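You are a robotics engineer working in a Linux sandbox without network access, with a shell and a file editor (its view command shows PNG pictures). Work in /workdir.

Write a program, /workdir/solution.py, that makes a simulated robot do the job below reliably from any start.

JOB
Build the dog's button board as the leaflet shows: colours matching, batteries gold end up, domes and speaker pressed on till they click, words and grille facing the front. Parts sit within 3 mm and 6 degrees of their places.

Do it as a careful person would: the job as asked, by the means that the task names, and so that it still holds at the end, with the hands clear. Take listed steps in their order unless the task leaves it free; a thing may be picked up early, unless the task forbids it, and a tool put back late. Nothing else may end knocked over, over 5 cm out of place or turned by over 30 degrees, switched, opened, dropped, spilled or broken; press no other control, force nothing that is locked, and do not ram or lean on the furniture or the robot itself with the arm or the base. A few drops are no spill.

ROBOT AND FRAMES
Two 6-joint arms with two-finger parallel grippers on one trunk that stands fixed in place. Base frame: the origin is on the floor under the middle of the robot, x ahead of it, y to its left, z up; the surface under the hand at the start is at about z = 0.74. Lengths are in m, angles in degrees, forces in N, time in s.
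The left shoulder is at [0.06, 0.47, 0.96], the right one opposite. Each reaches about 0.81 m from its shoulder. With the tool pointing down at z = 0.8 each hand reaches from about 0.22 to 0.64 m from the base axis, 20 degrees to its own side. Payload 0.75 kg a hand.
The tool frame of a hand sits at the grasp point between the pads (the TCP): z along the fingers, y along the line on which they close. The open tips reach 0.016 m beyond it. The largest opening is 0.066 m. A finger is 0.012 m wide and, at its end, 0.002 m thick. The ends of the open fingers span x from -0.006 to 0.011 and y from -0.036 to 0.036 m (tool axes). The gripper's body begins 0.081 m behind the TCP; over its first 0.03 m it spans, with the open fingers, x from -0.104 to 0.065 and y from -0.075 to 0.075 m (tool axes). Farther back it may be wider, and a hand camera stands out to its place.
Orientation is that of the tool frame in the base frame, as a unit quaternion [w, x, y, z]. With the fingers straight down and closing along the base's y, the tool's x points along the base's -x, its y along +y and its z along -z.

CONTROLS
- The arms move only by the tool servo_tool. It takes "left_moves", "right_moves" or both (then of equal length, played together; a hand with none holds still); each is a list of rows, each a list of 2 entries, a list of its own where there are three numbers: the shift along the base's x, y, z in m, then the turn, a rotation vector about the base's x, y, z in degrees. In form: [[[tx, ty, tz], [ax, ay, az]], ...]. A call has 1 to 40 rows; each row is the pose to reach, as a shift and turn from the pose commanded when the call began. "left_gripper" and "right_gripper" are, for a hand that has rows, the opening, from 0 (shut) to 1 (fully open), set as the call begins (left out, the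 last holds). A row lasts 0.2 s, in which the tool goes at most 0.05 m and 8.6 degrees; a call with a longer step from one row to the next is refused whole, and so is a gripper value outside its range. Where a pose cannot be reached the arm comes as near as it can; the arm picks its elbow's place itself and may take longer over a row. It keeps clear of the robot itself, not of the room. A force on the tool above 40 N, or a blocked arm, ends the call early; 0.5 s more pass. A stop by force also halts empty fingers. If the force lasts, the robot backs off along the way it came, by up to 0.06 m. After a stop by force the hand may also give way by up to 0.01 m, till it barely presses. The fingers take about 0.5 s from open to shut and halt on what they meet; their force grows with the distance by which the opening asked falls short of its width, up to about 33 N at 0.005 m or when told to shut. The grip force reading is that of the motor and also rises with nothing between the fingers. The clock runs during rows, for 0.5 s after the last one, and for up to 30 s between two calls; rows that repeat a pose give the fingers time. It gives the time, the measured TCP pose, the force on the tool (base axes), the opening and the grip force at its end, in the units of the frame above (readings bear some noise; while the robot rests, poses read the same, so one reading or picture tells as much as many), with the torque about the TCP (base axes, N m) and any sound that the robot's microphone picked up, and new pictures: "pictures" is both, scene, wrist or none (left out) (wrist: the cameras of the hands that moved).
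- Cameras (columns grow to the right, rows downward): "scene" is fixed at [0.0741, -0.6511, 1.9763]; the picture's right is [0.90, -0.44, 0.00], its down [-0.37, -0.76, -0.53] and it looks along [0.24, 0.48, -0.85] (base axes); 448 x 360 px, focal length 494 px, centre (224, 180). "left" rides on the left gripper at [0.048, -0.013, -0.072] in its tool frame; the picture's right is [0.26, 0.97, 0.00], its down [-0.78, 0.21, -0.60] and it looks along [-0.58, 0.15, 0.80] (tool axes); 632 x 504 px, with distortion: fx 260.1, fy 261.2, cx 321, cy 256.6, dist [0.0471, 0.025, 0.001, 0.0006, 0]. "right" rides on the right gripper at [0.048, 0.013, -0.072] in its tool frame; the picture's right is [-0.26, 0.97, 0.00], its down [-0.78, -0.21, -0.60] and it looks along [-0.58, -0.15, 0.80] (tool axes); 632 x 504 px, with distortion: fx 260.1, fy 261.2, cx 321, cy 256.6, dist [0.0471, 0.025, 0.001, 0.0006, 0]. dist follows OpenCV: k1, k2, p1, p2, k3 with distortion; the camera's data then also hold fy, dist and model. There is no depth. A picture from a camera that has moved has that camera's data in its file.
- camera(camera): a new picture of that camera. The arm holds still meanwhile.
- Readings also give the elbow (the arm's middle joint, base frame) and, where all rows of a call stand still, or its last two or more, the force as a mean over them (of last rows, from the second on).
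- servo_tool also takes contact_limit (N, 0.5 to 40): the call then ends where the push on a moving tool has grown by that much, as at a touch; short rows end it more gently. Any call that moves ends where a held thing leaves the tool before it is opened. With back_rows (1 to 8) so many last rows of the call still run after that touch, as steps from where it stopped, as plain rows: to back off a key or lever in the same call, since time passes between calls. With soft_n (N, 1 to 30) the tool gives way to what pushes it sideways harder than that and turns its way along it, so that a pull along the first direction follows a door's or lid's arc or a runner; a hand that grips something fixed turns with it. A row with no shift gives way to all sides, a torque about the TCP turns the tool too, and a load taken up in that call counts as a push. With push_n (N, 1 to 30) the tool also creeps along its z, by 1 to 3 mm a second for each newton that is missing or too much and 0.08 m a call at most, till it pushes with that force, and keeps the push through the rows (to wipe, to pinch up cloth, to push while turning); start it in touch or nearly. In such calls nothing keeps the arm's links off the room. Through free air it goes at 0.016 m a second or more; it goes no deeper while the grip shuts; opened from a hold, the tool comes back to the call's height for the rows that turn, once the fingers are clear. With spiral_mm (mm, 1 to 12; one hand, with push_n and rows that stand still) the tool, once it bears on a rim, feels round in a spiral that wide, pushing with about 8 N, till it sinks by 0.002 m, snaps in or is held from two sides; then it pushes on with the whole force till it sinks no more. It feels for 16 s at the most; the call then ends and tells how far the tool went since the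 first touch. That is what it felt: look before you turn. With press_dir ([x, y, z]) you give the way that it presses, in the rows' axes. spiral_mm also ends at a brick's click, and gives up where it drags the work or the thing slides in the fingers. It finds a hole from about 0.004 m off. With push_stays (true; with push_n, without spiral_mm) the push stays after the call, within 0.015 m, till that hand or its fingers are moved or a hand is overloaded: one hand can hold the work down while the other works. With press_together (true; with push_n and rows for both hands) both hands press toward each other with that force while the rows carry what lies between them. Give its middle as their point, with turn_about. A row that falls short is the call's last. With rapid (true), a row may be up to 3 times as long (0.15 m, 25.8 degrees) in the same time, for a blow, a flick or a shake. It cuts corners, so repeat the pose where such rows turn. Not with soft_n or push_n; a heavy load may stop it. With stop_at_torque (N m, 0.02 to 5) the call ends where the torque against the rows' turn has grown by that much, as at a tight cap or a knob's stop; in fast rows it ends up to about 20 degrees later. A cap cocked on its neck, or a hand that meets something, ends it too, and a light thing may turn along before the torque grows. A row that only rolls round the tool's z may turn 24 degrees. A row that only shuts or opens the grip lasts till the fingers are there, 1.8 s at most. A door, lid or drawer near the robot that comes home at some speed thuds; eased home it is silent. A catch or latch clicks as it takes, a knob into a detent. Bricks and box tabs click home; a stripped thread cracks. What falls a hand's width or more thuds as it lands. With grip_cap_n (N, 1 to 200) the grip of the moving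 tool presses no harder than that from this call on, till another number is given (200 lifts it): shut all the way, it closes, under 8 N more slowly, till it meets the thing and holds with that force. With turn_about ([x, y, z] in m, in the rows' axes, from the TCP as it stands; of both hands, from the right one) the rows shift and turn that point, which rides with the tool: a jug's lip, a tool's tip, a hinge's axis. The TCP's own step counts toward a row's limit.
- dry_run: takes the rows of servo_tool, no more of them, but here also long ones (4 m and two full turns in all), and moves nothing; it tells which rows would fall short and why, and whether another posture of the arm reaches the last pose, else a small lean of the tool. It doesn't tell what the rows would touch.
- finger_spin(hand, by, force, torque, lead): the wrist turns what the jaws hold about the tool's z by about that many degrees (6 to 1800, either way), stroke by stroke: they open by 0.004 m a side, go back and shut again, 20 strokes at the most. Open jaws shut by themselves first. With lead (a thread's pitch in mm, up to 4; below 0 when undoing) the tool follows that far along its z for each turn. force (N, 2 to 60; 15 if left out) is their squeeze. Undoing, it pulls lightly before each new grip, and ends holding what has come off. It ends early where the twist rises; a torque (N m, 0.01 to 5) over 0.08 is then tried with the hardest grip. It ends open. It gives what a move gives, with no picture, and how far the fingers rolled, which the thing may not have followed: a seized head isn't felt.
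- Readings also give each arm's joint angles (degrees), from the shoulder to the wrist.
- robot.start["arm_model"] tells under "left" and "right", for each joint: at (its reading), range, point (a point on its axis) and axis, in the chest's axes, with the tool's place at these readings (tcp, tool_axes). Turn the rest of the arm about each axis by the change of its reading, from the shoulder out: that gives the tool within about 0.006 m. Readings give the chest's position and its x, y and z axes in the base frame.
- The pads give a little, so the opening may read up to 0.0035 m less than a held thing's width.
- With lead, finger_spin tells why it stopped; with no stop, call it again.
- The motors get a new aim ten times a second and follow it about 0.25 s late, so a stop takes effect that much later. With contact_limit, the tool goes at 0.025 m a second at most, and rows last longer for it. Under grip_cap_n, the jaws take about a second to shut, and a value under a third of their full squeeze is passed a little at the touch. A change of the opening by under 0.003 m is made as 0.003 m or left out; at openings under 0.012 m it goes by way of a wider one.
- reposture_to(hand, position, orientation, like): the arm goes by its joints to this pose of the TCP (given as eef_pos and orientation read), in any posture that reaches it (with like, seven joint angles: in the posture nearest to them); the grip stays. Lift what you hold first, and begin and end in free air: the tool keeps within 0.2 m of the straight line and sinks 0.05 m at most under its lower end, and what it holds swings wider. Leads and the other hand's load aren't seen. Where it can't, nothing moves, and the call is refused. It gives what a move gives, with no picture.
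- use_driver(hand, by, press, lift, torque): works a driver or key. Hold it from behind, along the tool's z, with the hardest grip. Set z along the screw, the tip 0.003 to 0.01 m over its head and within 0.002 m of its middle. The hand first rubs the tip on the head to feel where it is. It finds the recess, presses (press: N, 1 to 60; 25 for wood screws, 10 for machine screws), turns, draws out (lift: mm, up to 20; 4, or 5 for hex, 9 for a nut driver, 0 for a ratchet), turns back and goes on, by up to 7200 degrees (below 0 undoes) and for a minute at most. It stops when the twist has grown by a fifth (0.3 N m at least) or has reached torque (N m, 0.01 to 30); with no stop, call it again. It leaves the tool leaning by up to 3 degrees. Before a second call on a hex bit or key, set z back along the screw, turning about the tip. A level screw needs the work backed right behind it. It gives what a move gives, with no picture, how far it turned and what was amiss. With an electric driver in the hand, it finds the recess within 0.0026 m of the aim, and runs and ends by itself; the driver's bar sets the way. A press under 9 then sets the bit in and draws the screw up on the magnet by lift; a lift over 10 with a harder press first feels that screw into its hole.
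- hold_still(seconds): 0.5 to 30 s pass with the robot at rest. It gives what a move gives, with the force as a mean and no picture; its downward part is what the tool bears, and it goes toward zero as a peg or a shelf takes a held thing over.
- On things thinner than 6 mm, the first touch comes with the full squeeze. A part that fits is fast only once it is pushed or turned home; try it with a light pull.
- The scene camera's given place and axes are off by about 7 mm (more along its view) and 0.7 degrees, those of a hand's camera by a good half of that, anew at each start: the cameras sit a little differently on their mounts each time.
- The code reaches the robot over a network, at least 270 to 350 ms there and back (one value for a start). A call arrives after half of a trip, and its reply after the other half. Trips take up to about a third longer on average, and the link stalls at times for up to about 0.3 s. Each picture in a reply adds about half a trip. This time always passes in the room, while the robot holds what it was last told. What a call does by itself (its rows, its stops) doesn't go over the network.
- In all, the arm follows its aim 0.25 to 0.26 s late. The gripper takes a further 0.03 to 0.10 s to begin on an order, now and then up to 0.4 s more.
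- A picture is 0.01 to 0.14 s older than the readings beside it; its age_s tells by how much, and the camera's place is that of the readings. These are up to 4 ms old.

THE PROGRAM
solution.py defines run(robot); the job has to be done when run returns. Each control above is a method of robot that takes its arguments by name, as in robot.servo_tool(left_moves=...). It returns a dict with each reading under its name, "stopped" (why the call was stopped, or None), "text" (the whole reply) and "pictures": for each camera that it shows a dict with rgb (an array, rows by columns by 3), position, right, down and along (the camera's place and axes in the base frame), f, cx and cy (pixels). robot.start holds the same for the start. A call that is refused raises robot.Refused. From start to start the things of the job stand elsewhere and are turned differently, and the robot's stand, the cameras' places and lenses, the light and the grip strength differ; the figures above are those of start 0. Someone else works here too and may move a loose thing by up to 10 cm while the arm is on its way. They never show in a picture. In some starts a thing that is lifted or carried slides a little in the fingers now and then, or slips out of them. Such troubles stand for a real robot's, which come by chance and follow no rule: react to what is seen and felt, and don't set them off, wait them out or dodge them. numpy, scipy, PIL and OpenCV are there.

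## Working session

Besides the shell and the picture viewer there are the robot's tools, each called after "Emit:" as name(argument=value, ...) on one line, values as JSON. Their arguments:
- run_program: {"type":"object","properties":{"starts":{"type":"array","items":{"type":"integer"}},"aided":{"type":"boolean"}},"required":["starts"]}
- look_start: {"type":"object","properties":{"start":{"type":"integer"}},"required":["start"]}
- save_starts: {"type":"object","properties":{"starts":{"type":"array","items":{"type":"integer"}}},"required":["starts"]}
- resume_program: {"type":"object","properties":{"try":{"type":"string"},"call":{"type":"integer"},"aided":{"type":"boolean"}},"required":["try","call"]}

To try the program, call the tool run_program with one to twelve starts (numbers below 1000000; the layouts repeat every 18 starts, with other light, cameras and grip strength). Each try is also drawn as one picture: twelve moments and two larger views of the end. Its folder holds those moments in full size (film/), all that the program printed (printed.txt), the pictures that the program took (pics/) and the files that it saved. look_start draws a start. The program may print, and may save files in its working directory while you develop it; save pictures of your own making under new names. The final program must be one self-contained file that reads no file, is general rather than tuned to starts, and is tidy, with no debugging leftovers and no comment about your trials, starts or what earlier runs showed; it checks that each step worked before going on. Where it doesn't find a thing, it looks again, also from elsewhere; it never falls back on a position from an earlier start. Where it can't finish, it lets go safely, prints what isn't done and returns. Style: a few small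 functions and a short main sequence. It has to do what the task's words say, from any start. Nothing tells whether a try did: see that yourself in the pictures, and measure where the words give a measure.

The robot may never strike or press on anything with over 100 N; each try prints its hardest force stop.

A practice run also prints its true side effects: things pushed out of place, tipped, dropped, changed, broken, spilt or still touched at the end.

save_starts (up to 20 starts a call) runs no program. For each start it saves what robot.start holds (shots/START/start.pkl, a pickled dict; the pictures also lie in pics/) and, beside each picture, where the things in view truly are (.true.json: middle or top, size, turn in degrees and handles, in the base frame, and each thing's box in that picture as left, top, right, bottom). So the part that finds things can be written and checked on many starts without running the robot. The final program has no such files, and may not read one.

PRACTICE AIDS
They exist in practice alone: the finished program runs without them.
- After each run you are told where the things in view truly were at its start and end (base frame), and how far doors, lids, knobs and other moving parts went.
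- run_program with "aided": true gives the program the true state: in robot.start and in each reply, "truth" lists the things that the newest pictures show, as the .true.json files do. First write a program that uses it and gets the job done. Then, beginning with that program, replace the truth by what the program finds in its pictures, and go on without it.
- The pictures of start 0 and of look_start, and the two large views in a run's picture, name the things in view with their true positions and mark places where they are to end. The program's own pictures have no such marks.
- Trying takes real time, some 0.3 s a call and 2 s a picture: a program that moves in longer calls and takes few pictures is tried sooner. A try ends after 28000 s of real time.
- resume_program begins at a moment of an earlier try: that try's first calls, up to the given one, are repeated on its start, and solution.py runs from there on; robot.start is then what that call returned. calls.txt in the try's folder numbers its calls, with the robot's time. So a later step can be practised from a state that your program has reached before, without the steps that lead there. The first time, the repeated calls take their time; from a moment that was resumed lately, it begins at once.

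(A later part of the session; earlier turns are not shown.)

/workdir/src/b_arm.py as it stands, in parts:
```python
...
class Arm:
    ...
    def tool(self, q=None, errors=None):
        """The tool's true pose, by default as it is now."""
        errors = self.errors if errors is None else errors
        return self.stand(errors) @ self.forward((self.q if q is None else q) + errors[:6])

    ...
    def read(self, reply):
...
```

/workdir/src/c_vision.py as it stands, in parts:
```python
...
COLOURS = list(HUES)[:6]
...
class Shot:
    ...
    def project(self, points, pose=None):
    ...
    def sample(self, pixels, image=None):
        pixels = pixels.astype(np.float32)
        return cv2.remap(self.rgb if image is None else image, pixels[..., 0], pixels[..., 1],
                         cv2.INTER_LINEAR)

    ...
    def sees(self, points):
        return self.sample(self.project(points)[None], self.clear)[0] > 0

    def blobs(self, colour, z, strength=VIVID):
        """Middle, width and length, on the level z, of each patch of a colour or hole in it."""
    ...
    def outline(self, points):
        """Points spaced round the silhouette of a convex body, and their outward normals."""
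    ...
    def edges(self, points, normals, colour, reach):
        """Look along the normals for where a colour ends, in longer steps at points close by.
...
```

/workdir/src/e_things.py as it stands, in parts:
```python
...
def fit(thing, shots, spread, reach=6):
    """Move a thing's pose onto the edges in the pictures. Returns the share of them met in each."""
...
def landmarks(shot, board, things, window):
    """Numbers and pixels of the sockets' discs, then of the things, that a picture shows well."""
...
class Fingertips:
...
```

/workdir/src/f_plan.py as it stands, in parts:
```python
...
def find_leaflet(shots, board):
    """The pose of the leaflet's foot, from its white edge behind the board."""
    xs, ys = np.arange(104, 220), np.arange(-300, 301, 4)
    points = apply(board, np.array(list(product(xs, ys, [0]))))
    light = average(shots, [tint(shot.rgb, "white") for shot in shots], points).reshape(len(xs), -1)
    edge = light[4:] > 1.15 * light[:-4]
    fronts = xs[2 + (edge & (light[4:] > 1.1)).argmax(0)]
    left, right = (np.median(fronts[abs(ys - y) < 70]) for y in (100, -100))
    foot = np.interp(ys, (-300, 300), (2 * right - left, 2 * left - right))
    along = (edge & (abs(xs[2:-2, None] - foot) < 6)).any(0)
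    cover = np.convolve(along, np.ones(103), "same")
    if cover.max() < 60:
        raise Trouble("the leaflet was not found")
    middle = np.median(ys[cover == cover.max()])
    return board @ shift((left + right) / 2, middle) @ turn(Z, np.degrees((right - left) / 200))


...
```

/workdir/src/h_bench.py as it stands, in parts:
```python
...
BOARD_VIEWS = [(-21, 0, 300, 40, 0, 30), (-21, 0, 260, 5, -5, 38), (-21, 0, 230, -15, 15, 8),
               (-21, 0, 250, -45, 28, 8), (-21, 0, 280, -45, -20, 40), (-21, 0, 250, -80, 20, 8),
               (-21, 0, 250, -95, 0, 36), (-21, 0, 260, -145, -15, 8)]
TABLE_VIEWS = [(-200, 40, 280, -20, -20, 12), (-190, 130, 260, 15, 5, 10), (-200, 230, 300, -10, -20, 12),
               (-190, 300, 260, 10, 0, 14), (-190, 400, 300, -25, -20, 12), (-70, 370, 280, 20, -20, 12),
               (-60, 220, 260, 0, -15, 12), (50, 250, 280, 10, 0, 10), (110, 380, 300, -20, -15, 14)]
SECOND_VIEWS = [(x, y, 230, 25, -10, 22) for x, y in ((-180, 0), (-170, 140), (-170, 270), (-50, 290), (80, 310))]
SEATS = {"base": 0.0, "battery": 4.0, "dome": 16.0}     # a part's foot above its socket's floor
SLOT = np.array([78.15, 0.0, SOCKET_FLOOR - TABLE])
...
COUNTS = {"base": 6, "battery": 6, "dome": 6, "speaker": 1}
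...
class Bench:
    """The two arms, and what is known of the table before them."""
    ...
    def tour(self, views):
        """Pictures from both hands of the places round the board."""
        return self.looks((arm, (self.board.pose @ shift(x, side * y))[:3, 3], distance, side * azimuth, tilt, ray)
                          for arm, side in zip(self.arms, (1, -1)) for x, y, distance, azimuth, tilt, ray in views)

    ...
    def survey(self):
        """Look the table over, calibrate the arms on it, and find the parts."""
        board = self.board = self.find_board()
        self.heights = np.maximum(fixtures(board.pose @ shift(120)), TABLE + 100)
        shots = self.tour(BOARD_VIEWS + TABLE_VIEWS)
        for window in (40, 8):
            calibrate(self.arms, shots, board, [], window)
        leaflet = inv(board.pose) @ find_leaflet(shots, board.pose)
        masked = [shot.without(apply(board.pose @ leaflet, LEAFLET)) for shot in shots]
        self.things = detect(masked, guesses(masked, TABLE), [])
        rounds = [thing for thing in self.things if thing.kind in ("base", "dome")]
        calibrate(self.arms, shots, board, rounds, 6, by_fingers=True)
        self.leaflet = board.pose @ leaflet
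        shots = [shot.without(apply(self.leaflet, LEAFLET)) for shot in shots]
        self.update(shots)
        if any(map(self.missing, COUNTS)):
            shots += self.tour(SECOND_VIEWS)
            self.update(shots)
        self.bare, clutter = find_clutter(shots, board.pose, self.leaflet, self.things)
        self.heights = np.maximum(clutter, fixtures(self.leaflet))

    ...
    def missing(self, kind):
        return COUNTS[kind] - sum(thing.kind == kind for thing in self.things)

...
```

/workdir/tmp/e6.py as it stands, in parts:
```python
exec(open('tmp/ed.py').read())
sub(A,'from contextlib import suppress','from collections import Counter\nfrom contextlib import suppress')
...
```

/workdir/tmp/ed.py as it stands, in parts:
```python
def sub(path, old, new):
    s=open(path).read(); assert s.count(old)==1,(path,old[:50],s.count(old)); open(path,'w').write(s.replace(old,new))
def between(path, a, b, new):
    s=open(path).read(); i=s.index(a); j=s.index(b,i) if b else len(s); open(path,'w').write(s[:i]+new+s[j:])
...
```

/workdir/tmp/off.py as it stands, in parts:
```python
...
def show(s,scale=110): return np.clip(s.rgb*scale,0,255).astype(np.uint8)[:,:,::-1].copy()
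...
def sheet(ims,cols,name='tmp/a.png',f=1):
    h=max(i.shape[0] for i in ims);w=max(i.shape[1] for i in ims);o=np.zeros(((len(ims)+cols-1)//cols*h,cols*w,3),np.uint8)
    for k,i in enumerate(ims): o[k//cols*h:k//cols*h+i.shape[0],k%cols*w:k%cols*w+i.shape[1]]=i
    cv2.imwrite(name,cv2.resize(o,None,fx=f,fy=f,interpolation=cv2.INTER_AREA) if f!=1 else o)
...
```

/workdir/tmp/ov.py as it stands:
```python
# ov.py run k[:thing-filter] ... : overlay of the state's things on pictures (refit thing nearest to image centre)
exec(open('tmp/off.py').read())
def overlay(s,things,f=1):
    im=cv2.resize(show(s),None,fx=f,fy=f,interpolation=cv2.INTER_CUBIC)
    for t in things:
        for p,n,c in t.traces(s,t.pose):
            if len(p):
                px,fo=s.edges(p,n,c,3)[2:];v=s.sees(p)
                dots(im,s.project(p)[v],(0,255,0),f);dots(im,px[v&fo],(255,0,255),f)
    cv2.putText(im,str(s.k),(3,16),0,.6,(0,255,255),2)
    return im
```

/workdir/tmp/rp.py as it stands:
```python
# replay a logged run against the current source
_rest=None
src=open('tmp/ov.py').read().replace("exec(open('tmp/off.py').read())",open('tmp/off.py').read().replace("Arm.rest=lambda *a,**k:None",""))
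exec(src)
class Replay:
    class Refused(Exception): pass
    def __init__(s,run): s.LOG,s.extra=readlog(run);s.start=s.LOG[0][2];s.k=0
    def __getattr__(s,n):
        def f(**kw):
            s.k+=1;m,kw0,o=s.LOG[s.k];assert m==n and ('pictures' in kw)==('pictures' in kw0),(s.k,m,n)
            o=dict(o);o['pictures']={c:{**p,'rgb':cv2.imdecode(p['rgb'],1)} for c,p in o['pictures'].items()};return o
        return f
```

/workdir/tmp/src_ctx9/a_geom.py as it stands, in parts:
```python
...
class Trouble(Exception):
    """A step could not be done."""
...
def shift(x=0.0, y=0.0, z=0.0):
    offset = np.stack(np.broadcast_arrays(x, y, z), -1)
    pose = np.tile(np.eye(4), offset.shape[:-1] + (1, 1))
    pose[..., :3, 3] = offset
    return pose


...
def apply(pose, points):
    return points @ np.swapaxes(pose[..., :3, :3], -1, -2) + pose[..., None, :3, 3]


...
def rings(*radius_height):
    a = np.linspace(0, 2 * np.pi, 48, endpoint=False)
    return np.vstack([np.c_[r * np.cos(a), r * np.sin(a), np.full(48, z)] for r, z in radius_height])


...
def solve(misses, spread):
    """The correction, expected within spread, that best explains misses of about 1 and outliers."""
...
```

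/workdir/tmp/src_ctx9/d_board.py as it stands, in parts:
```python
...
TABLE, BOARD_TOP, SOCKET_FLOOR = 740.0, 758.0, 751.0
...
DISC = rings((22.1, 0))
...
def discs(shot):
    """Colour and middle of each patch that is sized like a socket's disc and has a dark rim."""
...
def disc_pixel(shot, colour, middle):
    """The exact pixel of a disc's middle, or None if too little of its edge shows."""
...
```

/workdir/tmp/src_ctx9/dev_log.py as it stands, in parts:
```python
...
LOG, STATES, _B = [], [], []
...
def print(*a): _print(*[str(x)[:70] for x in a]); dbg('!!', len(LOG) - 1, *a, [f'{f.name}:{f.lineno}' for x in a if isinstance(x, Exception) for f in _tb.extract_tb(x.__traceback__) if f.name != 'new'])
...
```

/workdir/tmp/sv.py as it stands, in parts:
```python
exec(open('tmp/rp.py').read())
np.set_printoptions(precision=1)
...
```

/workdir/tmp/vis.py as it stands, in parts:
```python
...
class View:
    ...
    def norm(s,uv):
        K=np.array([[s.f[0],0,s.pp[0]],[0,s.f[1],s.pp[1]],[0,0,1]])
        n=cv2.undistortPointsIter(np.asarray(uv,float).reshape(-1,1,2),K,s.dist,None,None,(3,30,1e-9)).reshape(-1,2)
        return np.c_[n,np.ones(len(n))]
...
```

```bash
cd /workdir; cat > tmp/t22.py <<'E'
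exec(open('tmp/rp.py').read())
run=sys.argv[1]
r=Replay(run);b=Bench(r)
_c=calibrate;n=[0]
def calibrate(arms,shots,board,things,window,by_fingers=False):
    print(window,len(things),[len(list(landmarks(s,board,things,window))) for s in shots])
    if by_fingers:
        ims=[]
        for arm in arms:
            sh=[s for s in shots if s.arm is arm]
            mean = copy(sh[-1]);mean.k=0
            mean.rgb = sum(np.minimum(shot.rgb.max(-1), 1.3) for shot in sh)[..., None].repeat(3, -1) / len(sh)
            mean.clear, tool = np.ones_like(mean.clear), arm.tool(mean.q)
            tips=Fingertips(tool);ims.append(overlay(mean,[tips]));print(fit(tips, [mean], (4, 4, 4, 0, 0, 0), 12));ims.append(overlay(mean,[tips]))
        sheet(ims,2)
    _c(arms,shots,board,things,window,by_fingers)
    print(board.pose[:3,3]);[print(a.errors) for a in arms]
    if by_fingers: raise KeyError
try: b.survey()
except (KeyError,AssertionError) as e: print(repr(e))
print([a['errors'] for a in r.extra['states'][0]['arms']])
E
python3 tmp/t22.py 028_start22
```

```text
40 0 [5, 3, 2, 0, 5, 1, 3, 0, 0, 0, 1, 0, 0, 0, 2, 0, 0, 0, 0, 0, 1, 0, 0, 0, 0, 0, 0, 0, 0, 0, 0, 0, 0, 0]
[564.1  87.  740. ]
[ 0.2  0.1  0.1 -0.1  3.   3.   5.1 -2.9 -2.1  0.1  0.1  0.   0.4 -0.2  0.1 -0.  -0.   0. ]
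[ 0.1  0.   0.   0.4  0.4 -0.1  0.3  0.2 -0.  -0.   0.  -0.  -0.1 -0.  -0.  -0.   0.   0. ]
8 0 [5, 3, 2, 2, 5, 1, 3, 0, 0, 0, 1, 0, 0, 0, 2, 0, 0, 0, 0, 0, 0, 1, 1, 0, 0, 0, 0, 0, 0, 0, 0, 0, 0, 0]
[561.5  90.7 740. ]
[ 0.2  0.3 -0.5  0.2  4.   2.6  6.5 -3.8 -2.3  0.  -0.1  0.   0.2 -0.1 -0.3  0.   0.1  0. ]
[ 0.2  0.1  0.  -0.2 -0.4  0.1  0.8  2.6 -1.3 -0.1 -0.  -0.  -0.2  0.1 -0.1 -0.   0.1  0. ]
6 6 [6, 3, 3, 2, 7, 1, 3, 0, 2, 4, 4, 3, 4, 4, 7, 3, 3, 1, 0, 0, 1, 1, 3, 4, 3, 0, 0, 0, 0, 0, 0, 0, 0, 0]
[1.]
[0.]
[563.1  94.4 740. ]
[ 0.5 -0.  -0.6  0.1  4.3  2.8  6.5 -3.2 -1.6  0.1 -0.1  0.   0.9  0.7 -0.5  0.1  0.4  0. ]
[ 0.3 -0.1 -0.   0.1 -0.4 -0.4  0.8  2.6 -1.3  0.1  0.   0.1 -0.9 -1.6  0.1 -0.1 -0.1  0. ]
KeyError()
[array([ 0.4,  0.1, -0.3,  0.3,  4.1,  2.7,  6. , -1.7, -4.2,  0.2,  0. ,  0. ,  1.2,  0.5, -2.2, -0.1,  0.3,  0. ]), array([ 1.1,  0. ,  0. , -0.8, -1. ,  0.3,  2.3, -3.6, -6.8,  0. , -0.1,  0. , -1.2, -1.3,  0.4,  0.1,  0.2,  0. ])]
```

View /workdir/tmp/a.png

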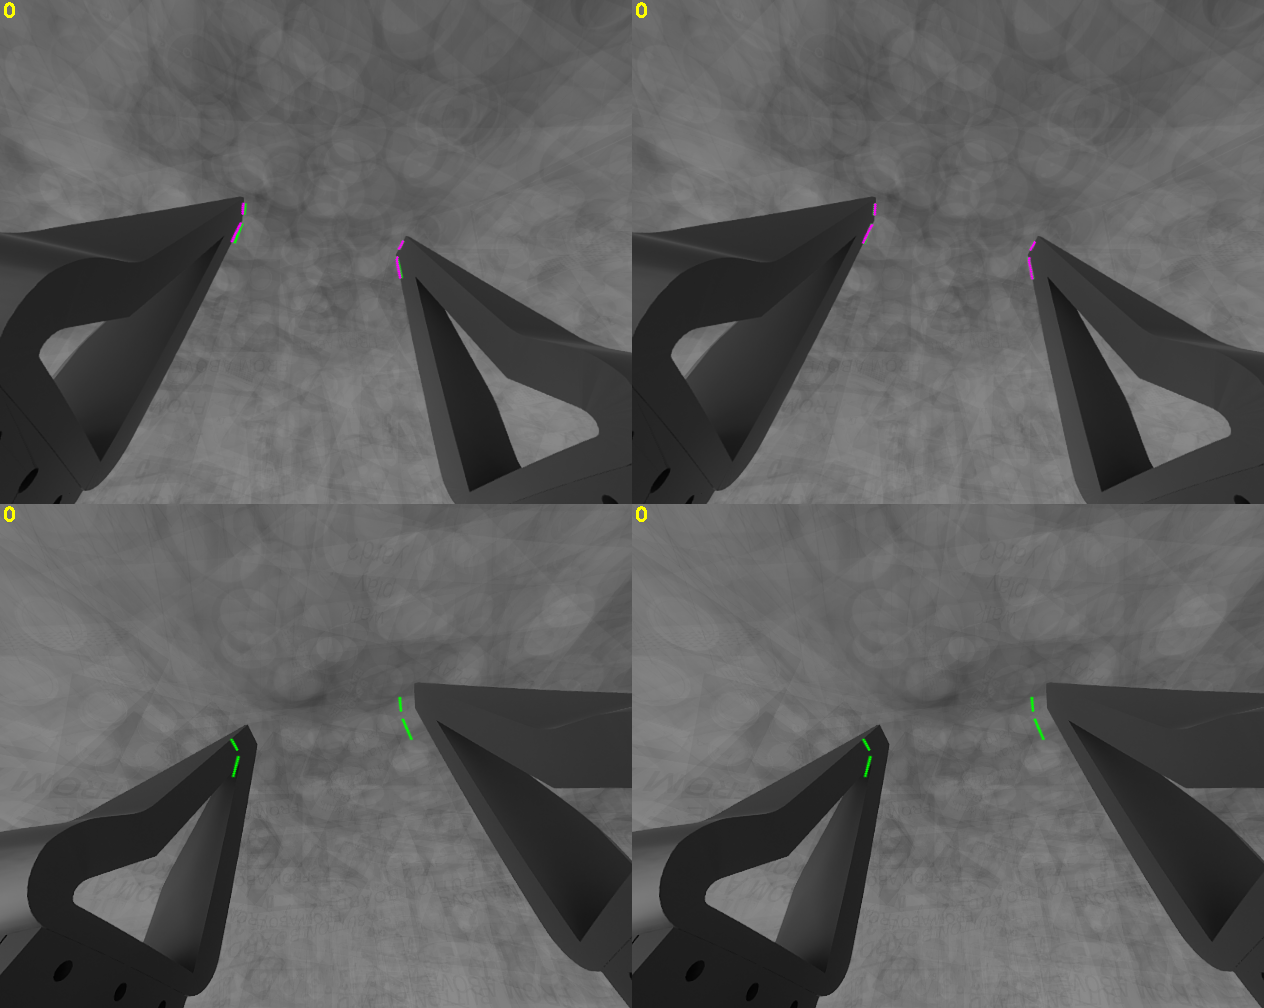

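```bash
cd /workdir; cat > tmp/t23.py <<'E'
exec(open('tmp/rp.py').read())
run=sys.argv[1]
r=Replay(run);b=Bench(r)
def calibrate(arms,shots,board,things,window,by_fingers=False):
    ims=[]
    for s in shots[17:25]:
        im=show(s)
        for colour in COLOURS:
            for middle, narrow, wide in s.blobs(colour, SOCKET_FLOOR):
                rim = s.sample(s.project(middle + rings((33, 7)))[None])[0]
                d=norm(middle - apply(board.pose, board.sockets[colour])[0])
                if 25 < narrow and wide < 64 and d<50:
                    print(colour,round(narrow),round(wide),np.mean(rim.max(1) < 0.75).round(2),np.median(rim.max(1)).round(2),round(d),disc_pixel(s,colour,middle))
        print()
        ims.append(im)
    sheet(ims,3,f=.7)
    raise KeyError
try: b.survey()
except (KeyError,AssertionError) as e: print(repr(e))
E
python3 tmp/t23.py 028_start22
```

```text
orange 42 44 1.0 0.47 38 None
yellow 43 43 1.0 0.5 38 None
blue 41 43 1.0 0.49 45 None
purple 40 43 1.0 0.5 45 [297.7 179.1]

orange 43 44 1.0 0.45 40 None
yellow 40 44 1.0 0.48 41 None
blue 38 43 1.0 0.49 47 None
purple 40 42 1.0 0.5 46 None

red 39 42 1.0 0.58 24 None
orange 31 43 1.0 0.52 30 None
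yellow 41 43 1.0 0.57 33 None
green 26 42 1.0 0.52 21 None
blue 41 42 1.0 0.57 41 None
purple 32 42 1.0 0.57 38 None

red 41 44 1.0 0.64 26 None
orange 42 44 1.0 0.6 36 [397.5  71.5]
yellow 43 44 1.0 0.63 34 None
green 41 43 1.0 0.58 29 None
blue 42 43 1.0 0.62 42 None

red 40 44 1.0 0.5 29 None
orange 38 44 1.0 0.46 34 None
yellow 41 45 1.0 0.48 37 None
blue 41 42 1.0 0.48 45 None
purple 42 43 1.0 0.5 45 [351.6 224.1]

red 40 45 1.0 0.58 29 None
orange 44 45 1.0 0.53 39 None
yellow 42 45 1.0 0.57 35 None
green 40 43 1.0 0.52 34 None
blue 43 43 1.0 0.55 42 [274.1  77.3]

red 36 44 1.0 0.55 26 None
orange 35 44 1.0 0.49 34 None
yellow 43 44 1.0 0.53 34 None
green 38 39 1.0 0.5 30 None
blue 43 43 1.0 0.52 41 None
purple 31 43 1.0 0.53 37 None

red 37 44 1.0 0.54 27 None
orange 38 44 1.0 0.47 36 None
yellow 42 46 1.0 0.52 34 None
green 39 41 1.0 0.48 32 None
blue 42 44 1.0 0.51 41 None
purple 28 43 1.0 0.51 37 None

KeyError()
```

View /workdir/tmp/a.png

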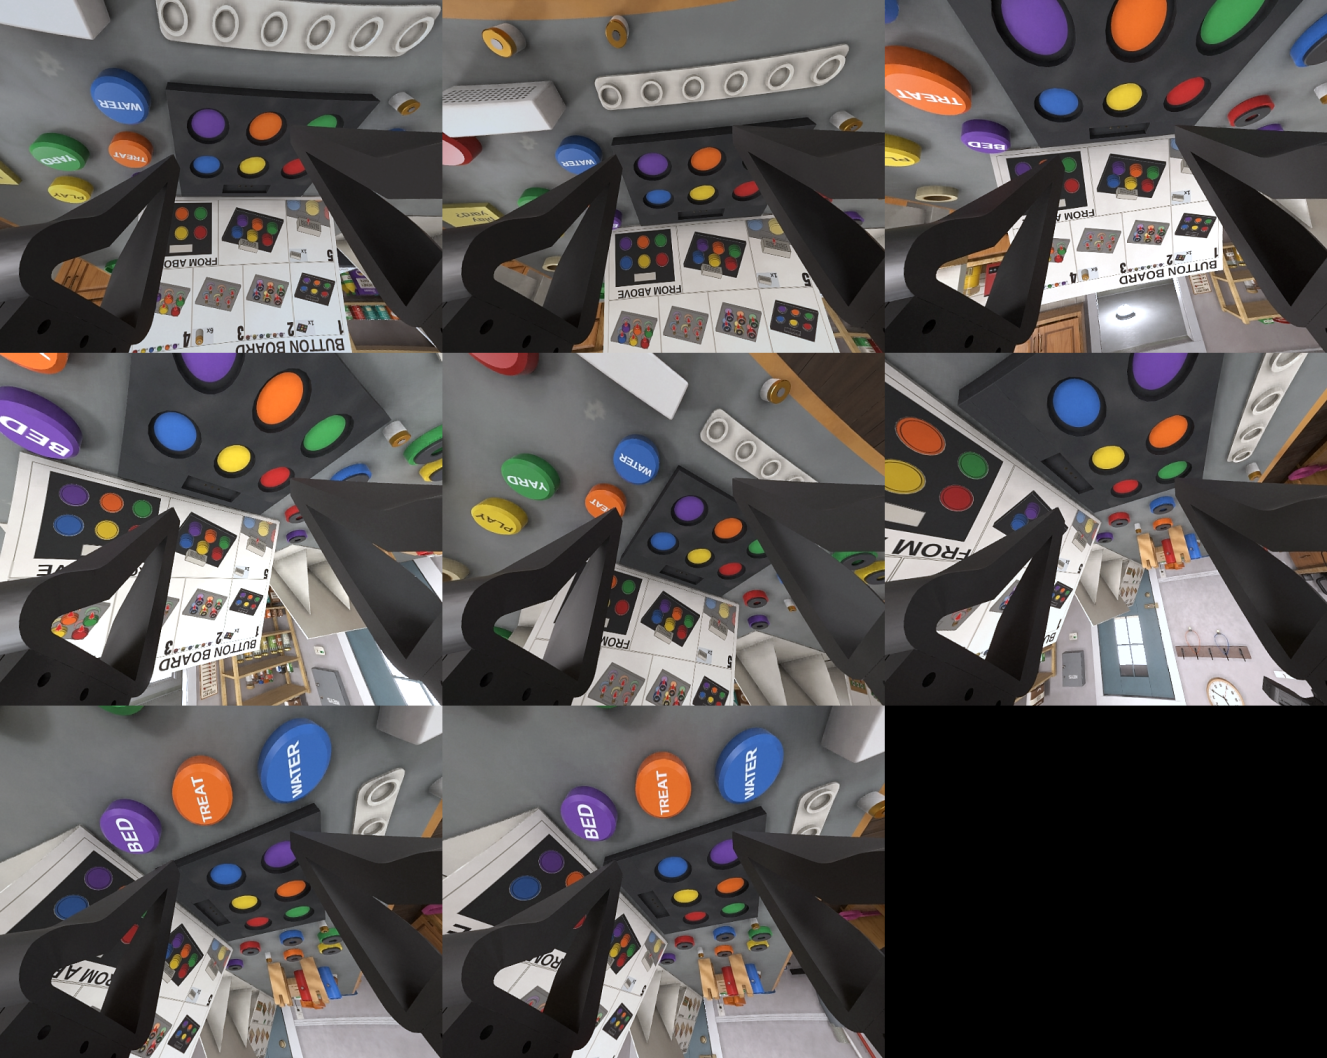

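```bash
cd /workdir; cat > tmp/t23.py <<'E'
exec(open('tmp/rp.py').read())
run=sys.argv[1]
r=Replay(run);b=Bench(r)
def dp(shot, colour, middle):
    out=[]
    for reach in (5, 2):
        points, normals, pixels, found = shot.edges(*shot.outline(middle + DISC), colour, reach)
        sight = shot.pose[:3, 3] - points
        at_rim = points + sight * (BOARD_TOP - SOCKET_FLOOR) / sight[:, 2:] - middle
        a=found.sum();c=(norm(at_rim[:, :2], axis=1) < 26.5);d=shot.sees(points)
        found &= c & d
        out.append((a,c.sum(),d.sum(),found.sum()))
        if found.sum() < 14:
            return out
        middle = middle + solve(
            lambda v: ((shot.project(points + v) - pixels) * normals).sum(1)[found] / 0.4, [5, 5, 0])
    return out
def calibrate(arms,shots,board,things,window,by_fingers=False):
    print(board.pose)
    for s in shots[:8]+shots[17:25]:
        for colour,middle in discs(s):
            d=(middle - apply(board.pose, board.sockets[colour])[0])
            if norm(d)<90: print(colour,d[:2],np.array(dp(s,colour,middle)).ravel())
        print()
    raise KeyError
try: b.survey()
except (KeyError,AssertionError) as e: print(repr(e))
E
python3 tmp/t23.py 028_start22; diff tmp/src_ctx9/c_vision.py src/c_vision.py;  diff tmp/src_ctx9/d_board.py src/d_board.py
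```

```text
[[  1.   -0.1   0.  594.3]
 [  0.1   1.    0.   67.6]
 [  0.    0.    1.  740. ]
 [  0.    0.    0.    1. ]]
red [-10.7  11.9] [56 39 56 39 56 39 56 39]
orange [-14.2  14.4] [56 56 56 56 56 56 56 56]
yellow [-10.2  12.5] [56 43 56 43 54 43 56 42]
green [-13.   12.4] [56 56 51 51 56 56 51 51]
purple [-15.7  13.8] [56 56 53 53 56 56 54 54]

red [-13.3  15.2] [56 36 56 36 56 36 56 36]
orange [-16.6  17.6] [56 56 56 56 56 56 56 56]
yellow [-12.7  15.8] [56 40 56 40 44 40 56 38]

red [-7.7  7.9] [56 46 56 46 49 46 56 40]
orange [-9.  10.2] [38 56 47 29 40 56 41 37]
yellow [-8.3  6.6] [56 55 56 55 36 54 56 36]

red [-1.8  8.7] [56 51 56 51 29 49 56 29]
yellow [-1.   2.2] [56 40 56 40 27 40 56 27]

red [-4.7  7. ] [56 56 47 47 48 56 43 43]
orange [-7.8 13. ] [56 56 56 56 56 56 56 56]
yellow [-4.5  8.3] [56 45 56 45 36 44 56 36]
green [-5.9 13.8] [56 56 56 56 56 56 56 56]
blue [-5.1  3.6] [56 37 56 37 36 37 56 34]

orange [-11.7   3. ] [56 56 56 56 41 56 56 41]

red [-4.6  4.6] [56 56 56 56 56 56 56 56]
orange [-1.9  7.5] [31 56 56 31 36 56 49 36]
yellow [-6.8  2.1] [56 47 56 47 36 46 56 36]
green [-5.1  9.2] [56 56 56 56 49 56 56 49]


orange [-30.5  22. ] [56 48 56 48 28 50 56 28]
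yellow [-35.   13.8] [56 37 56 37 28 37 56 28]
blue [-41.4  18. ] [56 38 56 38 30 38 56 30]
purple [-37.6  25.4] [56 56 56 56 34 56 56 34]

orange [-32.8  22.4] [56 42 56 42 28 42 56 28]
yellow [-37.8  14.5] [56 34 56 34 29 34 56 29]
blue [-43.3  18.9] [56 34 56 34 30 34 56 30]
purple [-38.3  25.8] [56 42 56 42 30 44 56 30]

red [-21.9  10.9] [56 33 56 33 25 34 56 25]
yellow [-29.3  15.5] [56 37 56 37 24 37 56 24]
blue [-35.9  19.3] [56 37 56 37 25 37 56 25]

red [-22.8  12.5] [56 34 56 34 29 34 56 29]
orange [-26.6  24.2] [56 56 56 56 35 56 56 35]
yellow [-30.   16.3] [56 41 56 41 27 43 56 27]
green [-19.5  21.4] [56 36 56 36 28 37 56 28]
blue [-37.   19.5] [56 56 56 56 32 56 56 32]

red [-28.2   7.8] [56 32 56 32 31 32 56 29]
orange [-28.6  18.2] [56 40 47 31 33 41 42 27]
yellow [-35.4  11.8] [56 36 56 36 33 36 56 33]
blue [-42.   15.5] [56 40 56 40 32 41 56 32]
purple [-38.4  22.9] [56 56 56 56 37 56 56 37]

red [-22.2  19. ] [56 31 56 31 34 31 56 31]
orange [-28.4  27.3] [56 36 56 36 39 36 56 31]
yellow [-29.8  19.1] [56 36 56 36 34 36 56 31]
green [-21.1  27. ] [56 31 56 31 34 31 56 30]
blue [-36.5  20.5] [56 56 56 56 38 56 56 38]

red [-22.8  12.6] [56 28 56 28 31 29 56 29]
orange [-23.5  23.9] [50 32 47 20 31 32 40 22]
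yellow [-30.7  14.4] [56 31 56 31 32 31 56 29]
green [-20.1  22.7] [56 29 50 25 31 29 46 23]
blue [-37.5  16.2] [56 37 56 37 35 37 56 32]

red [-23.1  14.4] [56 29 56 29 33 29 56 29]
orange [-25.6  24.7] [56 32 50 27 35 32 44 24]
yellow [-29.7  15.9] [56 32 56 32 37 32 56 32]
green [-22.   23.5] [56 29 56 29 33 29 56 29]
blue [-37.6  15.8] [56 39 56 39 38 39 56 33]

KeyError()
40d39
<         arm.mounts.append(gap(np.eye(4), self.mount))
46a46,47
>         pixels = self.rgb[::3, ::3] + 1
>         self.rgb /= np.median(pixels / pixels[..., 1:2], axis=(0, 1))      # the colour cast, roughly
48,49c49
<         grey = pixels[np.ptp(pixels, axis=1) < 0.2 * pixels.max(1)]
<         self.rgb /= np.median(grey, axis=0)
---
>         self.rgb /= np.median(pixels[np.ptp(pixels, axis=1) < 0.2 * pixels.max(1)], axis=0)
```

```bash
cd /workdir; cp -r src tmp/src_ctx10; cat tmp/ed.py; python3 - <<'E'
exec(open('tmp/ed.py').read())
sub(D,"[found] / 0.4, [5, 5, 0])","[found] / 0.4, [8, 8, 8])")
sub(H,"for window in (40, 8):","for window in (60, 20, 8):")
E
cat > tmp/sv.py <<'E'
exec(open('tmp/rp.py').read())
np.set_printoptions(precision=1)
for run in sys.argv[1:]:
    r=Replay(run);b=Bench(r);info=[]
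    _fit=fit
    def fit(t,s,*a):
        p=t.pose;o=_fit(t,s,*a)
        if isinstance(t,Fingertips): info.append(f'{o.sum():.2f} {(inv(p)@t.pose)[:3,3]}')
        return o
    _fl=find_leaflet
    def find_leaflet(shots,board):
        info.append(str([sum(len(list(landmarks(s,b.board,[],8))) for s in shots if s.arm is a) for a in b.arms]))
        L=_fl(shots,board)
        return L
    _u=Bench.update
    def u(s,shots):
        _u(s,shots);info.append(str([s.missing(k) for k in COUNTS]))
        T={}
        for n,kw,o in r.LOG[:r.k+1]:
            for t in o.get('truth') or []: T[t['name']]=np.array(t['centre'])*1000
        E=np.array([min((t.middle-c for n,c in T.items() if t.kind in n),key=norm) for t in s.things if any(t.kind in n for n in T)])
        E=E[norm(E,axis=1)<15];info.append(f'err n{len(E)} {E.mean(0)[:2]} sd {E.std(0)[:2]}')
        if r.k+3>len(r.LOG) or r.k>=r.extra['states'][0]['k']:
            if any(map(s.missing,COUNTS)): raise Trouble('log ends')
    Bench.update=u
    try: b.survey()
    except (Trouble,AssertionError,IndexError) as e: info.append(repr(e))
    print(run[4:],*info,'stand z',np.array([a.errors[14] for a in b.arms]),flush=True)
    fit=_fit;find_leaflet=_fl;Bench.update=_u
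E
export OMP_NUM_THREADS=1 OPENBLAS_NUM_THREADS=1; (python3 tmp/sv.py 028_start22 033_start40 027_start11 027_start14 > tmp/o1.txt 2>&1 & python3 tmp/sv.py 033_start47 033_start25 033_start34 033_start58 > tmp/o2.txt 2>&1; wait); cat tmp/o1.txt tmp/o2.txt
```

```text
def sub(path, old, new):
    s=open(path).read(); assert s.count(old)==1,(path,old[:50],s.count(old)); open(path,'w').write(s.replace(old,new))
def between(path, a, b, new):
    s=open(path).read(); i=s.index(a); j=s.index(b,i) if b else len(s); open(path,'w').write(s[:i]+new+s[j:])
A,B,C,D,E,F,G,H,I=['src/%s.py'%n for n in 'a_geom b_arm c_vision d_board e_things f_plan g_moves h_bench i_job'.split()];DEV='src/dev_log.py'
start22 [25, 24] 1.00 [-0.  -0.4 -1.7] 1.00 [0.2 0.7 1.1] [0, 0, 0, 0] err n10 [-5.9  5.9] sd [3.  1.4] stand z [ 0.5 -0.1]
start40 [24, 30] 0.82 [-0.3 -1.3 -4. ] 1.00 [-0.6  0.4  0.4] [0, 0, 0, 0] err n10 [-6.1  6.2] sd [3.3 1.4] stand z [-1.9  0.4]
start11 [33, 42] 1.00 [ 0.  -0.1 -1.7] 1.00 [0.6 0.2 0.5] [0, 0, 0, 0] err n11 [-4.9 -0.2] sd [0.3 0.5] stand z [-0.6 -0.2]
start14 [31, 35] 0.81 [ 0.7  0.3 -2.8] 1.00 [-0.1  0.9  0.4] [0, 0, 0, 0] err n12 [-4.1  1. ] sd [0.6 0.4] stand z [0.  0.4]
start47 [25, 36] 1.00 [ 0.4  0.2 -1.3] 1.00 [-0.4  0.3  0.6] [0, 0, 0, 0] err n12 [-4.6  0.2] sd [0.4 0.4] stand z [-0.  -0.4]
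start25 [29, 26] 1.00 [ 1.   0.2 -1.2] 1.00 [-0.4  0.4  0.4] [0, 0, 0, 0] err n10 [-0.9 -2.6] sd [1.1 0.7] stand z [ 0.3 -0.2]
start34 [25, 23] 1.00 [ 0.5  0.8 -0.9] 1.00 [ 1.  -0.5  0.8] [0, 0, 0, 0] err n12 [-2.5  5.5] sd [3.3 1.2] stand z [0.3 1.5]
start58 [36, 32] 1.00 [ 0.6 -0.3 -1.9] 1.00 [-0.2 -0.5  0.8] [0, 0, 0, 0] err n11 [-5.5  6.1] sd [3.2 1.4] stand z [-0.2  0.3]
```

```bash
cd /workdir; python3 - <<'E'
exec(open('tmp/ed.py').read())
sub(H,'''SEATS = {''','''LEAFLET_VIEWS = [(110, 50, 300, 0, 10, 10), (110, 160, 280, -20, 10, 10)]
SEATS = {''')
between(H,'''        shots = self.tour(BOARD_VIEWS + TABLE_VIEWS)''','''        masked = [''','''        shots = self.tour(BOARD_VIEWS + TABLE_VIEWS)
        for window in (60, 20, 8):
            calibrate(self.arms, shots, board, [], window)
        try:
            leaflet = find_leaflet(shots, board.pose)
        except Trouble:
            leaflet = find_leaflet(self.tour(LEAFLET_VIEWS), board.pose)
''')
sub(F,'''    """The pose of the leaflet's foot, from its white edge behind the board."""''','''    """The pose of the leaflet's foot in the board's frame, from its white edge."""''')
sub(F,"return board @ shift((left + right) / 2, middle)","return shift((left + right) / 2, middle)")
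E
./build.sh dev_log; sed -n '/def survey/,/def update/p' src/h_bench.py
```

```text
    def survey(self):
        """Look the table over, calibrate the arms on it, and find the parts."""
        board = self.board = self.find_board()
        self.heights = np.maximum(fixtures(board.pose @ shift(120)), TABLE + 100)
        shots = self.tour(BOARD_VIEWS + TABLE_VIEWS)
        for window in (60, 20, 8):
            calibrate(self.arms, shots, board, [], window)
        try:
            leaflet = find_leaflet(shots, board.pose)
        except Trouble:
            leaflet = find_leaflet(self.tour(LEAFLET_VIEWS), board.pose)
        masked = [shot.without(apply(board.pose @ leaflet, LEAFLET)) for shot in shots]
        self.things = detect(masked, guesses(masked, TABLE), [])
        rounds = [thing for thing in self.things if thing.kind in ("base", "dome")]
        calibrate(self.arms, shots, board, rounds, 6, by_fingers=True)
        self.leaflet = board.pose @ leaflet
        shots = [shot.without(apply(self.leaflet, LEAFLET)) for shot in shots]
        self.update(shots)
        if any(map(self.missing, COUNTS)):
            shots += self.tour(SECOND_VIEWS)
            self.update(shots)
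        self.bare, clutter = find_clutter(shots, board.pose, self.leaflet, self.things)
        self.heights = np.maximum(clutter, fixtures(self.leaflet))

    def update(self, shots):
```

Emit:
run_program(starts=[40,47,56,69,70,61], aided=true)

```text
start 40: the program ran to its end; ended at 1558 s after 978 calls; force stops 0; side effects: none; picture: runs/034_start40/film.png
truly, at the start (base frame, m): button board middle [0.57, 0.09, 0.749], turned -90.0 degrees; red button base middle [0.649, 0.306, 0.75], turned -81.0 degrees; short battery middle [0.359, 0.004, 0.753], turned -69.0 degrees; yellow button base middle [0.457, 0.412, 0.75], turned -82.0 degrees; short battery middle [0.622, 0.391, 0.753], turned 49.0 degrees; blue button base middle [0.54, 0.294, 0.75], turned -134.0 degrees; short battery middle [0.47, 0.251, 0.753], turned -18.0 degrees; green button base middle [0.454, 0.332, 0.75], turned 12.0 degrees; short battery middle [0.359, -0.177, 0.753], turned 64.0 degrees; orange button base middle [0.555, 0.423, 0.75], turned 41.0 degrees; short battery middle [0.361, -0.085, 0.753], turned 78.0 degrees; purple button base middle [0.736, 0.412, 0.75], turned -12.0 degrees; short battery middle [0.384, 0.253, 0.753], turned -90.0 degrees; red dome middle [0.45, -0.22, 0.751], turned -51.0 degrees; yellow dome middle [0.662, -0.219, 0.751], turned -109.0 degrees; blue dome middle [0.484, -0.084, 0.751], turned -91.0 degrees
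truly, at the end (base frame, m): button board middle [0.555, 0.102, 0.749], turned -86.0 degrees; red button base middle [0.567, 0.181, 0.761], turned -87.0 degrees; yellow button base middle [0.573, 0.104, 0.761], turned -145.0 degrees; blue button base middle [0.578, 0.026, 0.761], turned -122.0 degrees; green button base middle [0.49, 0.176, 0.761], turned -4.0 degrees; orange button base middle [0.494, 0.098, 0.761], turned 37.0 degrees; purple button base middle [0.5, 0.019, 0.761], turned -49.0 degrees; red dome middle [0.567, 0.181, 0.778], turned -86.0 degrees; yellow dome middle [0.573, 0.104, 0.778], turned -85.0 degrees; blue dome middle [0.578, 0.026, 0.778], turned -86.0 degrees; green dome middle [0.49, 0.176, 0.778], turned -86.0 degrees; orange dome middle [0.494, 0.098, 0.778], turned -85.0 degrees; purple dome middle [0.5, 0.019, 0.778], turned -85.0 degrees; little speaker middle [0.633, 0.107, 0.774], turned -86.0 degrees; forked post middle [0.525, 0.507, 0.796], turned -92.0 degrees; forked post middle [0.525, 0.567, 0.796], turned -84.0 degrees
fitted [6, 6, 6, 1] calls 979

start 47: the program ran to its end; ended at 1360 s after 828 calls; force stops 0; side effects: none; picture: runs/034_start47/film.png
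truly, at the start (base frame, m): button board middle [0.466, -0.005, 0.749], turned -89.0 degrees; red button base middle [0.52, 0.201, 0.75], turned -97.0 degrees; short battery middle [0.311, 0.231, 0.753], turned 154.0 degrees; yellow button base middle [0.436, 0.225, 0.75], turned -83.0 degrees; short battery middle [0.309, 0.175, 0.753], turned 123.0 degrees; blue button base middle [0.559, 0.291, 0.75], turned 102.0 degrees; short battery middle [0.262, -0.123, 0.753], turned 126.0 degrees; green button base middle [0.648, 0.28, 0.75], turned -107.0 degrees; short battery middle [0.357, 0.152, 0.753], turned -102.0 degrees; orange button base middle [0.47, 0.349, 0.75], turned 88.0 degrees; short battery middle [0.253, -0.264, 0.753], turned -83.0 degrees; purple button base middle [0.364, 0.353, 0.75], turned 84.0 degrees; short battery middle [0.27, 0.035, 0.753], turned 82.0 degrees; red dome middle [0.373, -0.293, 0.751], turned -79.0 degrees; yellow dome middle [0.619, -0.306, 0.751], turned -108.0 degrees; blue dome middle [0.374, -0.209, 0.751], turned 7.0 degrees
truly, at the end (base frame, m): button board middle [0.464, -0.007, 0.749], turned -90.0 degrees; red button base middle [0.481, 0.071, 0.761], turned -109.0 degrees; yellow button base middle [0.481, -0.007, 0.761], turned -105.0 degrees; blue button base middle [0.482, -0.086, 0.761], turned 54.0 degrees; green button base middle [0.403, 0.071, 0.761], turned -126.0 degrees; orange button base middle [0.403, -0.008, 0.761], turned -153.0 degrees; purple button base middle [0.403, -0.085, 0.761], turned -78.0 degrees; red dome middle [0.481, 0.071, 0.778], turned -91.0 degrees; yellow dome middle [0.481, -0.007, 0.778], turned -91.0 degrees; blue dome middle [0.482, -0.086, 0.778], turned -91.0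 degrees; green dome middle [0.403, 0.071, 0.778], turned -90.0 degrees; orange dome middle [0.403, -0.008, 0.778], turned -90.0 degrees; purple dome middle [0.403, -0.085, 0.778], turned -91.0 degrees; little speaker middle [0.542, -0.007, 0.774], turned -90.0 degrees; forked post middle [0.425, 0.468, 0.796], turned -84.0 degrees; forked post middle [0.425, 0.408, 0.796], turned -92.0 degrees
the gold battery is not where it was
fitted [6, 6, 6, 1] calls 829

start 56: the program ran to its end; ended at 3738 s after 1721 calls; force stops 0; side effects: none; picture: runs/034_start56/film.png
truly, at the start (base frame, m): button board middle [0.501, 0.083, 0.749], turned -91.0 degrees; red button base middle [0.591, 0.268, 0.75], turned -88.0 degrees; short battery middle [0.317, 0.314, 0.753], turned 93.0 degrees; yellow button base middle [0.407, 0.283, 0.75], turned 134.0 degrees; short battery middle [0.559, 0.428, 0.753], turned 106.0 degrees; blue button base middle [0.768, 0.365, 0.75], turned 60.0 degrees; short battery middle [0.313, 0.145, 0.753], turned 177.0 degrees; green button base middle [0.493, 0.263, 0.75], turned -83.0 degrees; short battery middle [0.303, 0.078, 0.753], turned -134.0 degrees; orange button base middle [0.595, 0.355, 0.75], turned 132.0 degrees; short battery middle [0.377, -0.199, 0.753], turned 3.0 degrees; purple button base middle [0.398, 0.402, 0.75], turned -166.0 degrees; short battery middle [0.319, -0.239, 0.753], turned -137.0 degrees; red dome middle [0.436, -0.183, 0.751], turned -70.0 degrees; yellow dome middle [0.621, -0.2, 0.751], turned -104.0 degrees; blue dome middle [0.428, -0.097, 0.751], turned -80.0 degrees
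truly, at the end (base frame, m): button board middle [0.5, 0.082, 0.749], turned -91.0 degrees; red dome middle [0.518, 0.16, 0.778], turned -91.0 degrees; yellow dome middle [0.517, 0.081, 0.778], turned -91.0 degrees; orange dome middle [0.439, 0.082, 0.778], turned -91.0 degrees; purple dome middle [0.598, -0.097, 0.751], turned -115.0 degrees; little speaker middle [0.343, -0.111, 0.754], turned -62.0 degrees; forked post middle [0.475, 0.507, 0.796], turned -92.0 degrees; forked post middle [0.475, 0.567, 0.796], turned -84.0 degrees; battery box middle [0.44, -0.315, 0.75], turned -20.0 degrees; forked post middle [0.58, 0.508, 0.796], turned -95.0 degrees; forked post middle [0.58, 0.568, 0.796], turned -87.0 degrees; red tube middle [0.515, 0.657, 0.786], turned -82.0 degrees; notepad middle [0.555, -0.315, 0.744], turned -97.0 degrees; yellow tube middle [0.6, 0.657, 0.786], turned -96.0 degrees
the green base slipped out
Stopped, as not every dome could be fitted. Not fitted: {'base': 0, 'battery': 0, 'dome': 1, 'speaker': 1}
fitted [6, 6, 5, 0] calls 1722

start 69: the program ran to its end; ended at 1482 s after 903 calls; force stops 0; side effects: none; picture: runs/034_start69/film.png
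truly, at the start (base frame, m): button board middle [0.468, 0.102, 0.749], turned -93.0 degrees; red button base middle [0.583, 0.388, 0.75], turned -73.0 degrees; short battery middle [0.421, 0.414, 0.753], turned 62.0 degrees; yellow button base middle [0.387, 0.28, 0.75], turned -105.0 degrees; blue button base middle [0.485, 0.399, 0.75], turned 36.0 degrees; short battery middle [0.314, 0.352, 0.753], turned -99.0 degrees; green button base middle [0.501, 0.292, 0.75], turned -73.0 degrees; short battery middle [0.261, 0.008, 0.753], turned 102.0 degrees; orange button base middle [0.314, 0.455, 0.75], turned 63.0 degrees; short battery middle [0.31, -0.019, 0.757], turned 123.0 degrees; purple button base middle [0.386, 0.363, 0.75], turned -90.0 degrees; short battery middle [0.27, 0.093, 0.753], turned -140.0 degrees; red dome middle [0.358, -0.211, 0.751], turned -90.0 degrees; yellow dome middle [0.604, -0.197, 0.751], turned -136.0 degrees; blue dome middle [0.384, -0.112, 0.751], turned -85.0 degrees; green dome middle [0.483, -0.212, 0.751], turned -79.0 degrees
truly, at the end (base frame, m): button board middle [0.468, 0.102, 0.749], turned -93.0 degrees; red button base middle [0.49, 0.178, 0.761], turned -95.0 degrees; yellow button base middle [0.485, 0.1, 0.761], turned -107.0 degrees; blue button base middle [0.481, 0.022, 0.761], turned -7.0 degrees; green button base middle [0.412, 0.182, 0.761], turned -96.0 degrees; orange button base middle [0.407, 0.104, 0.761], turned 30.0 degrees; purple button base middle [0.403, 0.026, 0.761], turned -141.0 degrees; red dome middle [0.49, 0.178, 0.778], turned -92.0 degrees; yellow dome middle [0.485, 0.1, 0.778], turned -93.0 degrees; blue dome middle [0.481, 0.022, 0.778], turned -92.0 degrees; green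 dome middle [0.412, 0.182, 0.778], turned -93.0 degrees; orange dome middle [0.407, 0.104, 0.778], turned -94.0 degrees; purple dome middle [0.403, 0.026, 0.778], turned -92.0 degrees; little speaker middle [0.545, 0.097, 0.774], turned -93.0 degrees; forked post middle [0.425, 0.507, 0.796], turned -92.0 degrees; forked post middle [0.425, 0.567, 0.796], turned -84.0 degrees
the yellow dome is not where it was
fitted [6, 6, 6, 1] calls 904

start 70: the program ran to its end; ended at 1502 s after 916 calls; force stops 0; side effects: none; picture: runs/034_start70/film.png
truly, at the start (base frame, m): button board middle [0.52, 0.047, 0.749], turned -92.0 degrees; red button base middle [0.598, 0.227, 0.75], turned -90.0 degrees; short battery middle [0.39, 0.259, 0.753], turned -21.0 degrees; yellow button base middle [0.463, 0.306, 0.75], turned 21.0 degrees; short battery middle [0.356, 0.322, 0.753], turned -174.0 degrees; blue button base middle [0.607, 0.336, 0.75], turned -34.0 degrees; short battery middle [0.327, 0.114, 0.753], turned 142.0 degrees; green button base middle [0.513, 0.227, 0.75], turned -90.0 degrees; short battery middle [0.335, -0.105, 0.753], turned -45.0 degrees; orange button base middle [0.403, 0.422, 0.75], turned -68.0 degrees; short battery middle [0.41, 0.201, 0.753], turned -9.0 degrees; purple button base middle [0.758, 0.353, 0.75], turned 80.0 degrees; short battery middle [0.364, -0.291, 0.753], turned 33.0 degrees; red dome middle [0.432, -0.246, 0.751], turned -68.0 degrees; yellow dome middle [0.611, -0.258, 0.751], turned -113.0 degrees; blue dome middle [0.427, -0.134, 0.751], turned -102.0 degrees
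truly, at the end (base frame, m): button board middle [0.513, 0.052, 0.749], turned -92.0 degrees; red button base middle [0.533, 0.13, 0.761], turned -103.0 degrees; yellow button base middle [0.531, 0.051, 0.761], turned -1.0 degrees; blue button base middle [0.528, -0.027, 0.761], turned -57.0 degrees; green button base middle [0.455, 0.131, 0.761], turned -103.0 degrees; orange button base middle [0.453, 0.053, 0.761], turned -108.0 degrees; purple button base middle [0.45, -0.025, 0.761], turned 31.0 degrees; red dome middle [0.533, 0.13, 0.778], turned -93.0 degrees; yellow dome middle [0.531, 0.051, 0.778], turned -92.0 degrees; blue dome middle [0.528, -0.027, 0.778], turned -92.0 degrees; green dome middle [0.455, 0.131, 0.778], turned -93.0 degrees; orange dome middle [0.453, 0.053, 0.778], turned -93.0 degrees; purple dome middle [0.45, -0.025, 0.778], turned -90.0 degrees; little speaker middle [0.591, 0.049, 0.774], turned -92.0 degrees; forked post middle [0.475, 0.457, 0.796], turned -92.0 degrees; forked post middle [0.475, 0.517, 0.796], turned -84.0 degrees
fitted [6, 6, 6, 1] calls 917

start 61: the program ran to its end; ended at 1557 s after 918 calls; force stops 0; side effects: none; picture: runs/034_start61/film.png
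truly, at the start (base frame, m): button board middle [0.52, 0.14, 0.749], turned -90.0 degrees; red button base middle [0.565, 0.331, 0.75], turned -47.0 degrees; short battery middle [0.347, 0.183, 0.757], turned -24.0 degrees; yellow button base middle [0.546, 0.431, 0.75], turned -88.0 degrees; short battery middle [0.391, 0.084, 0.753], turned -166.0 degrees; blue button base middle [0.703, 0.424, 0.75], turned -151.0 degrees; short battery middle [0.372, 0.322, 0.753], turned 6.0 degrees; green button base middle [0.357, 0.38, 0.75], turned -111.0 degrees; short battery middle [0.392, 0.153, 0.748], turned 87.0 degrees; orange button base middle [0.385, 0.48, 0.75], turned -173.0 degrees; short battery middle [0.321, 0.09, 0.753], turned 179.0 degrees; purple button base middle [0.456, 0.325, 0.75], turned -33.0 degrees; short battery middle [0.306, 0.014, 0.753], turned 6.0 degrees; red dome middle [0.424, -0.134, 0.751], turned -63.0 degrees; yellow dome middle [0.616, -0.143, 0.751], turned -133.0 degrees; blue dome middle [0.415, -0.052, 0.751], turned -89.0 degrees
truly, at the end (base frame, m): button board middle [0.517, 0.141, 0.749], turned -89.0 degrees; red button base middle [0.534, 0.22, 0.761], turned -66.0 degrees; yellow button base middle [0.534, 0.142, 0.761], turned -127.0 degrees; blue button base middle [0.535, 0.064, 0.761], turned -161.0 degrees; green button base middle [0.455, 0.219, 0.761], turned -121.0 degrees; orange button base middle [0.457, 0.141, 0.761], turned 149.0 degrees; purple button base middle [0.457, 0.062, 0.761], turned -54.0 degrees; red dome middle [0.534, 0.22, 0.778], turned -90.0 degrees; yellow dome middle [0.534, 0.142, 0.778], turned -90.0 degrees; blue dome middle [0.535, 0.064, 0.778], turned -90.0 degrees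; green dome middle [0.455, 0.219, 0.778], turned -88.0 degrees; orange dome middle [0.457, 0.141, 0.778], turned -90.0 degrees; purple dome middle [0.457, 0.062, 0.778], turned -89.0 degrees; little speaker middle [0.595, 0.142, 0.774], turned -89.0 degrees; forked post middle [0.475, 0.558, 0.796], turned -92.0 degrees; forked post middle [0.475, 0.618, 0.796], turned -84.0 degrees
fitted [6, 6, 6, 1] calls 919
```

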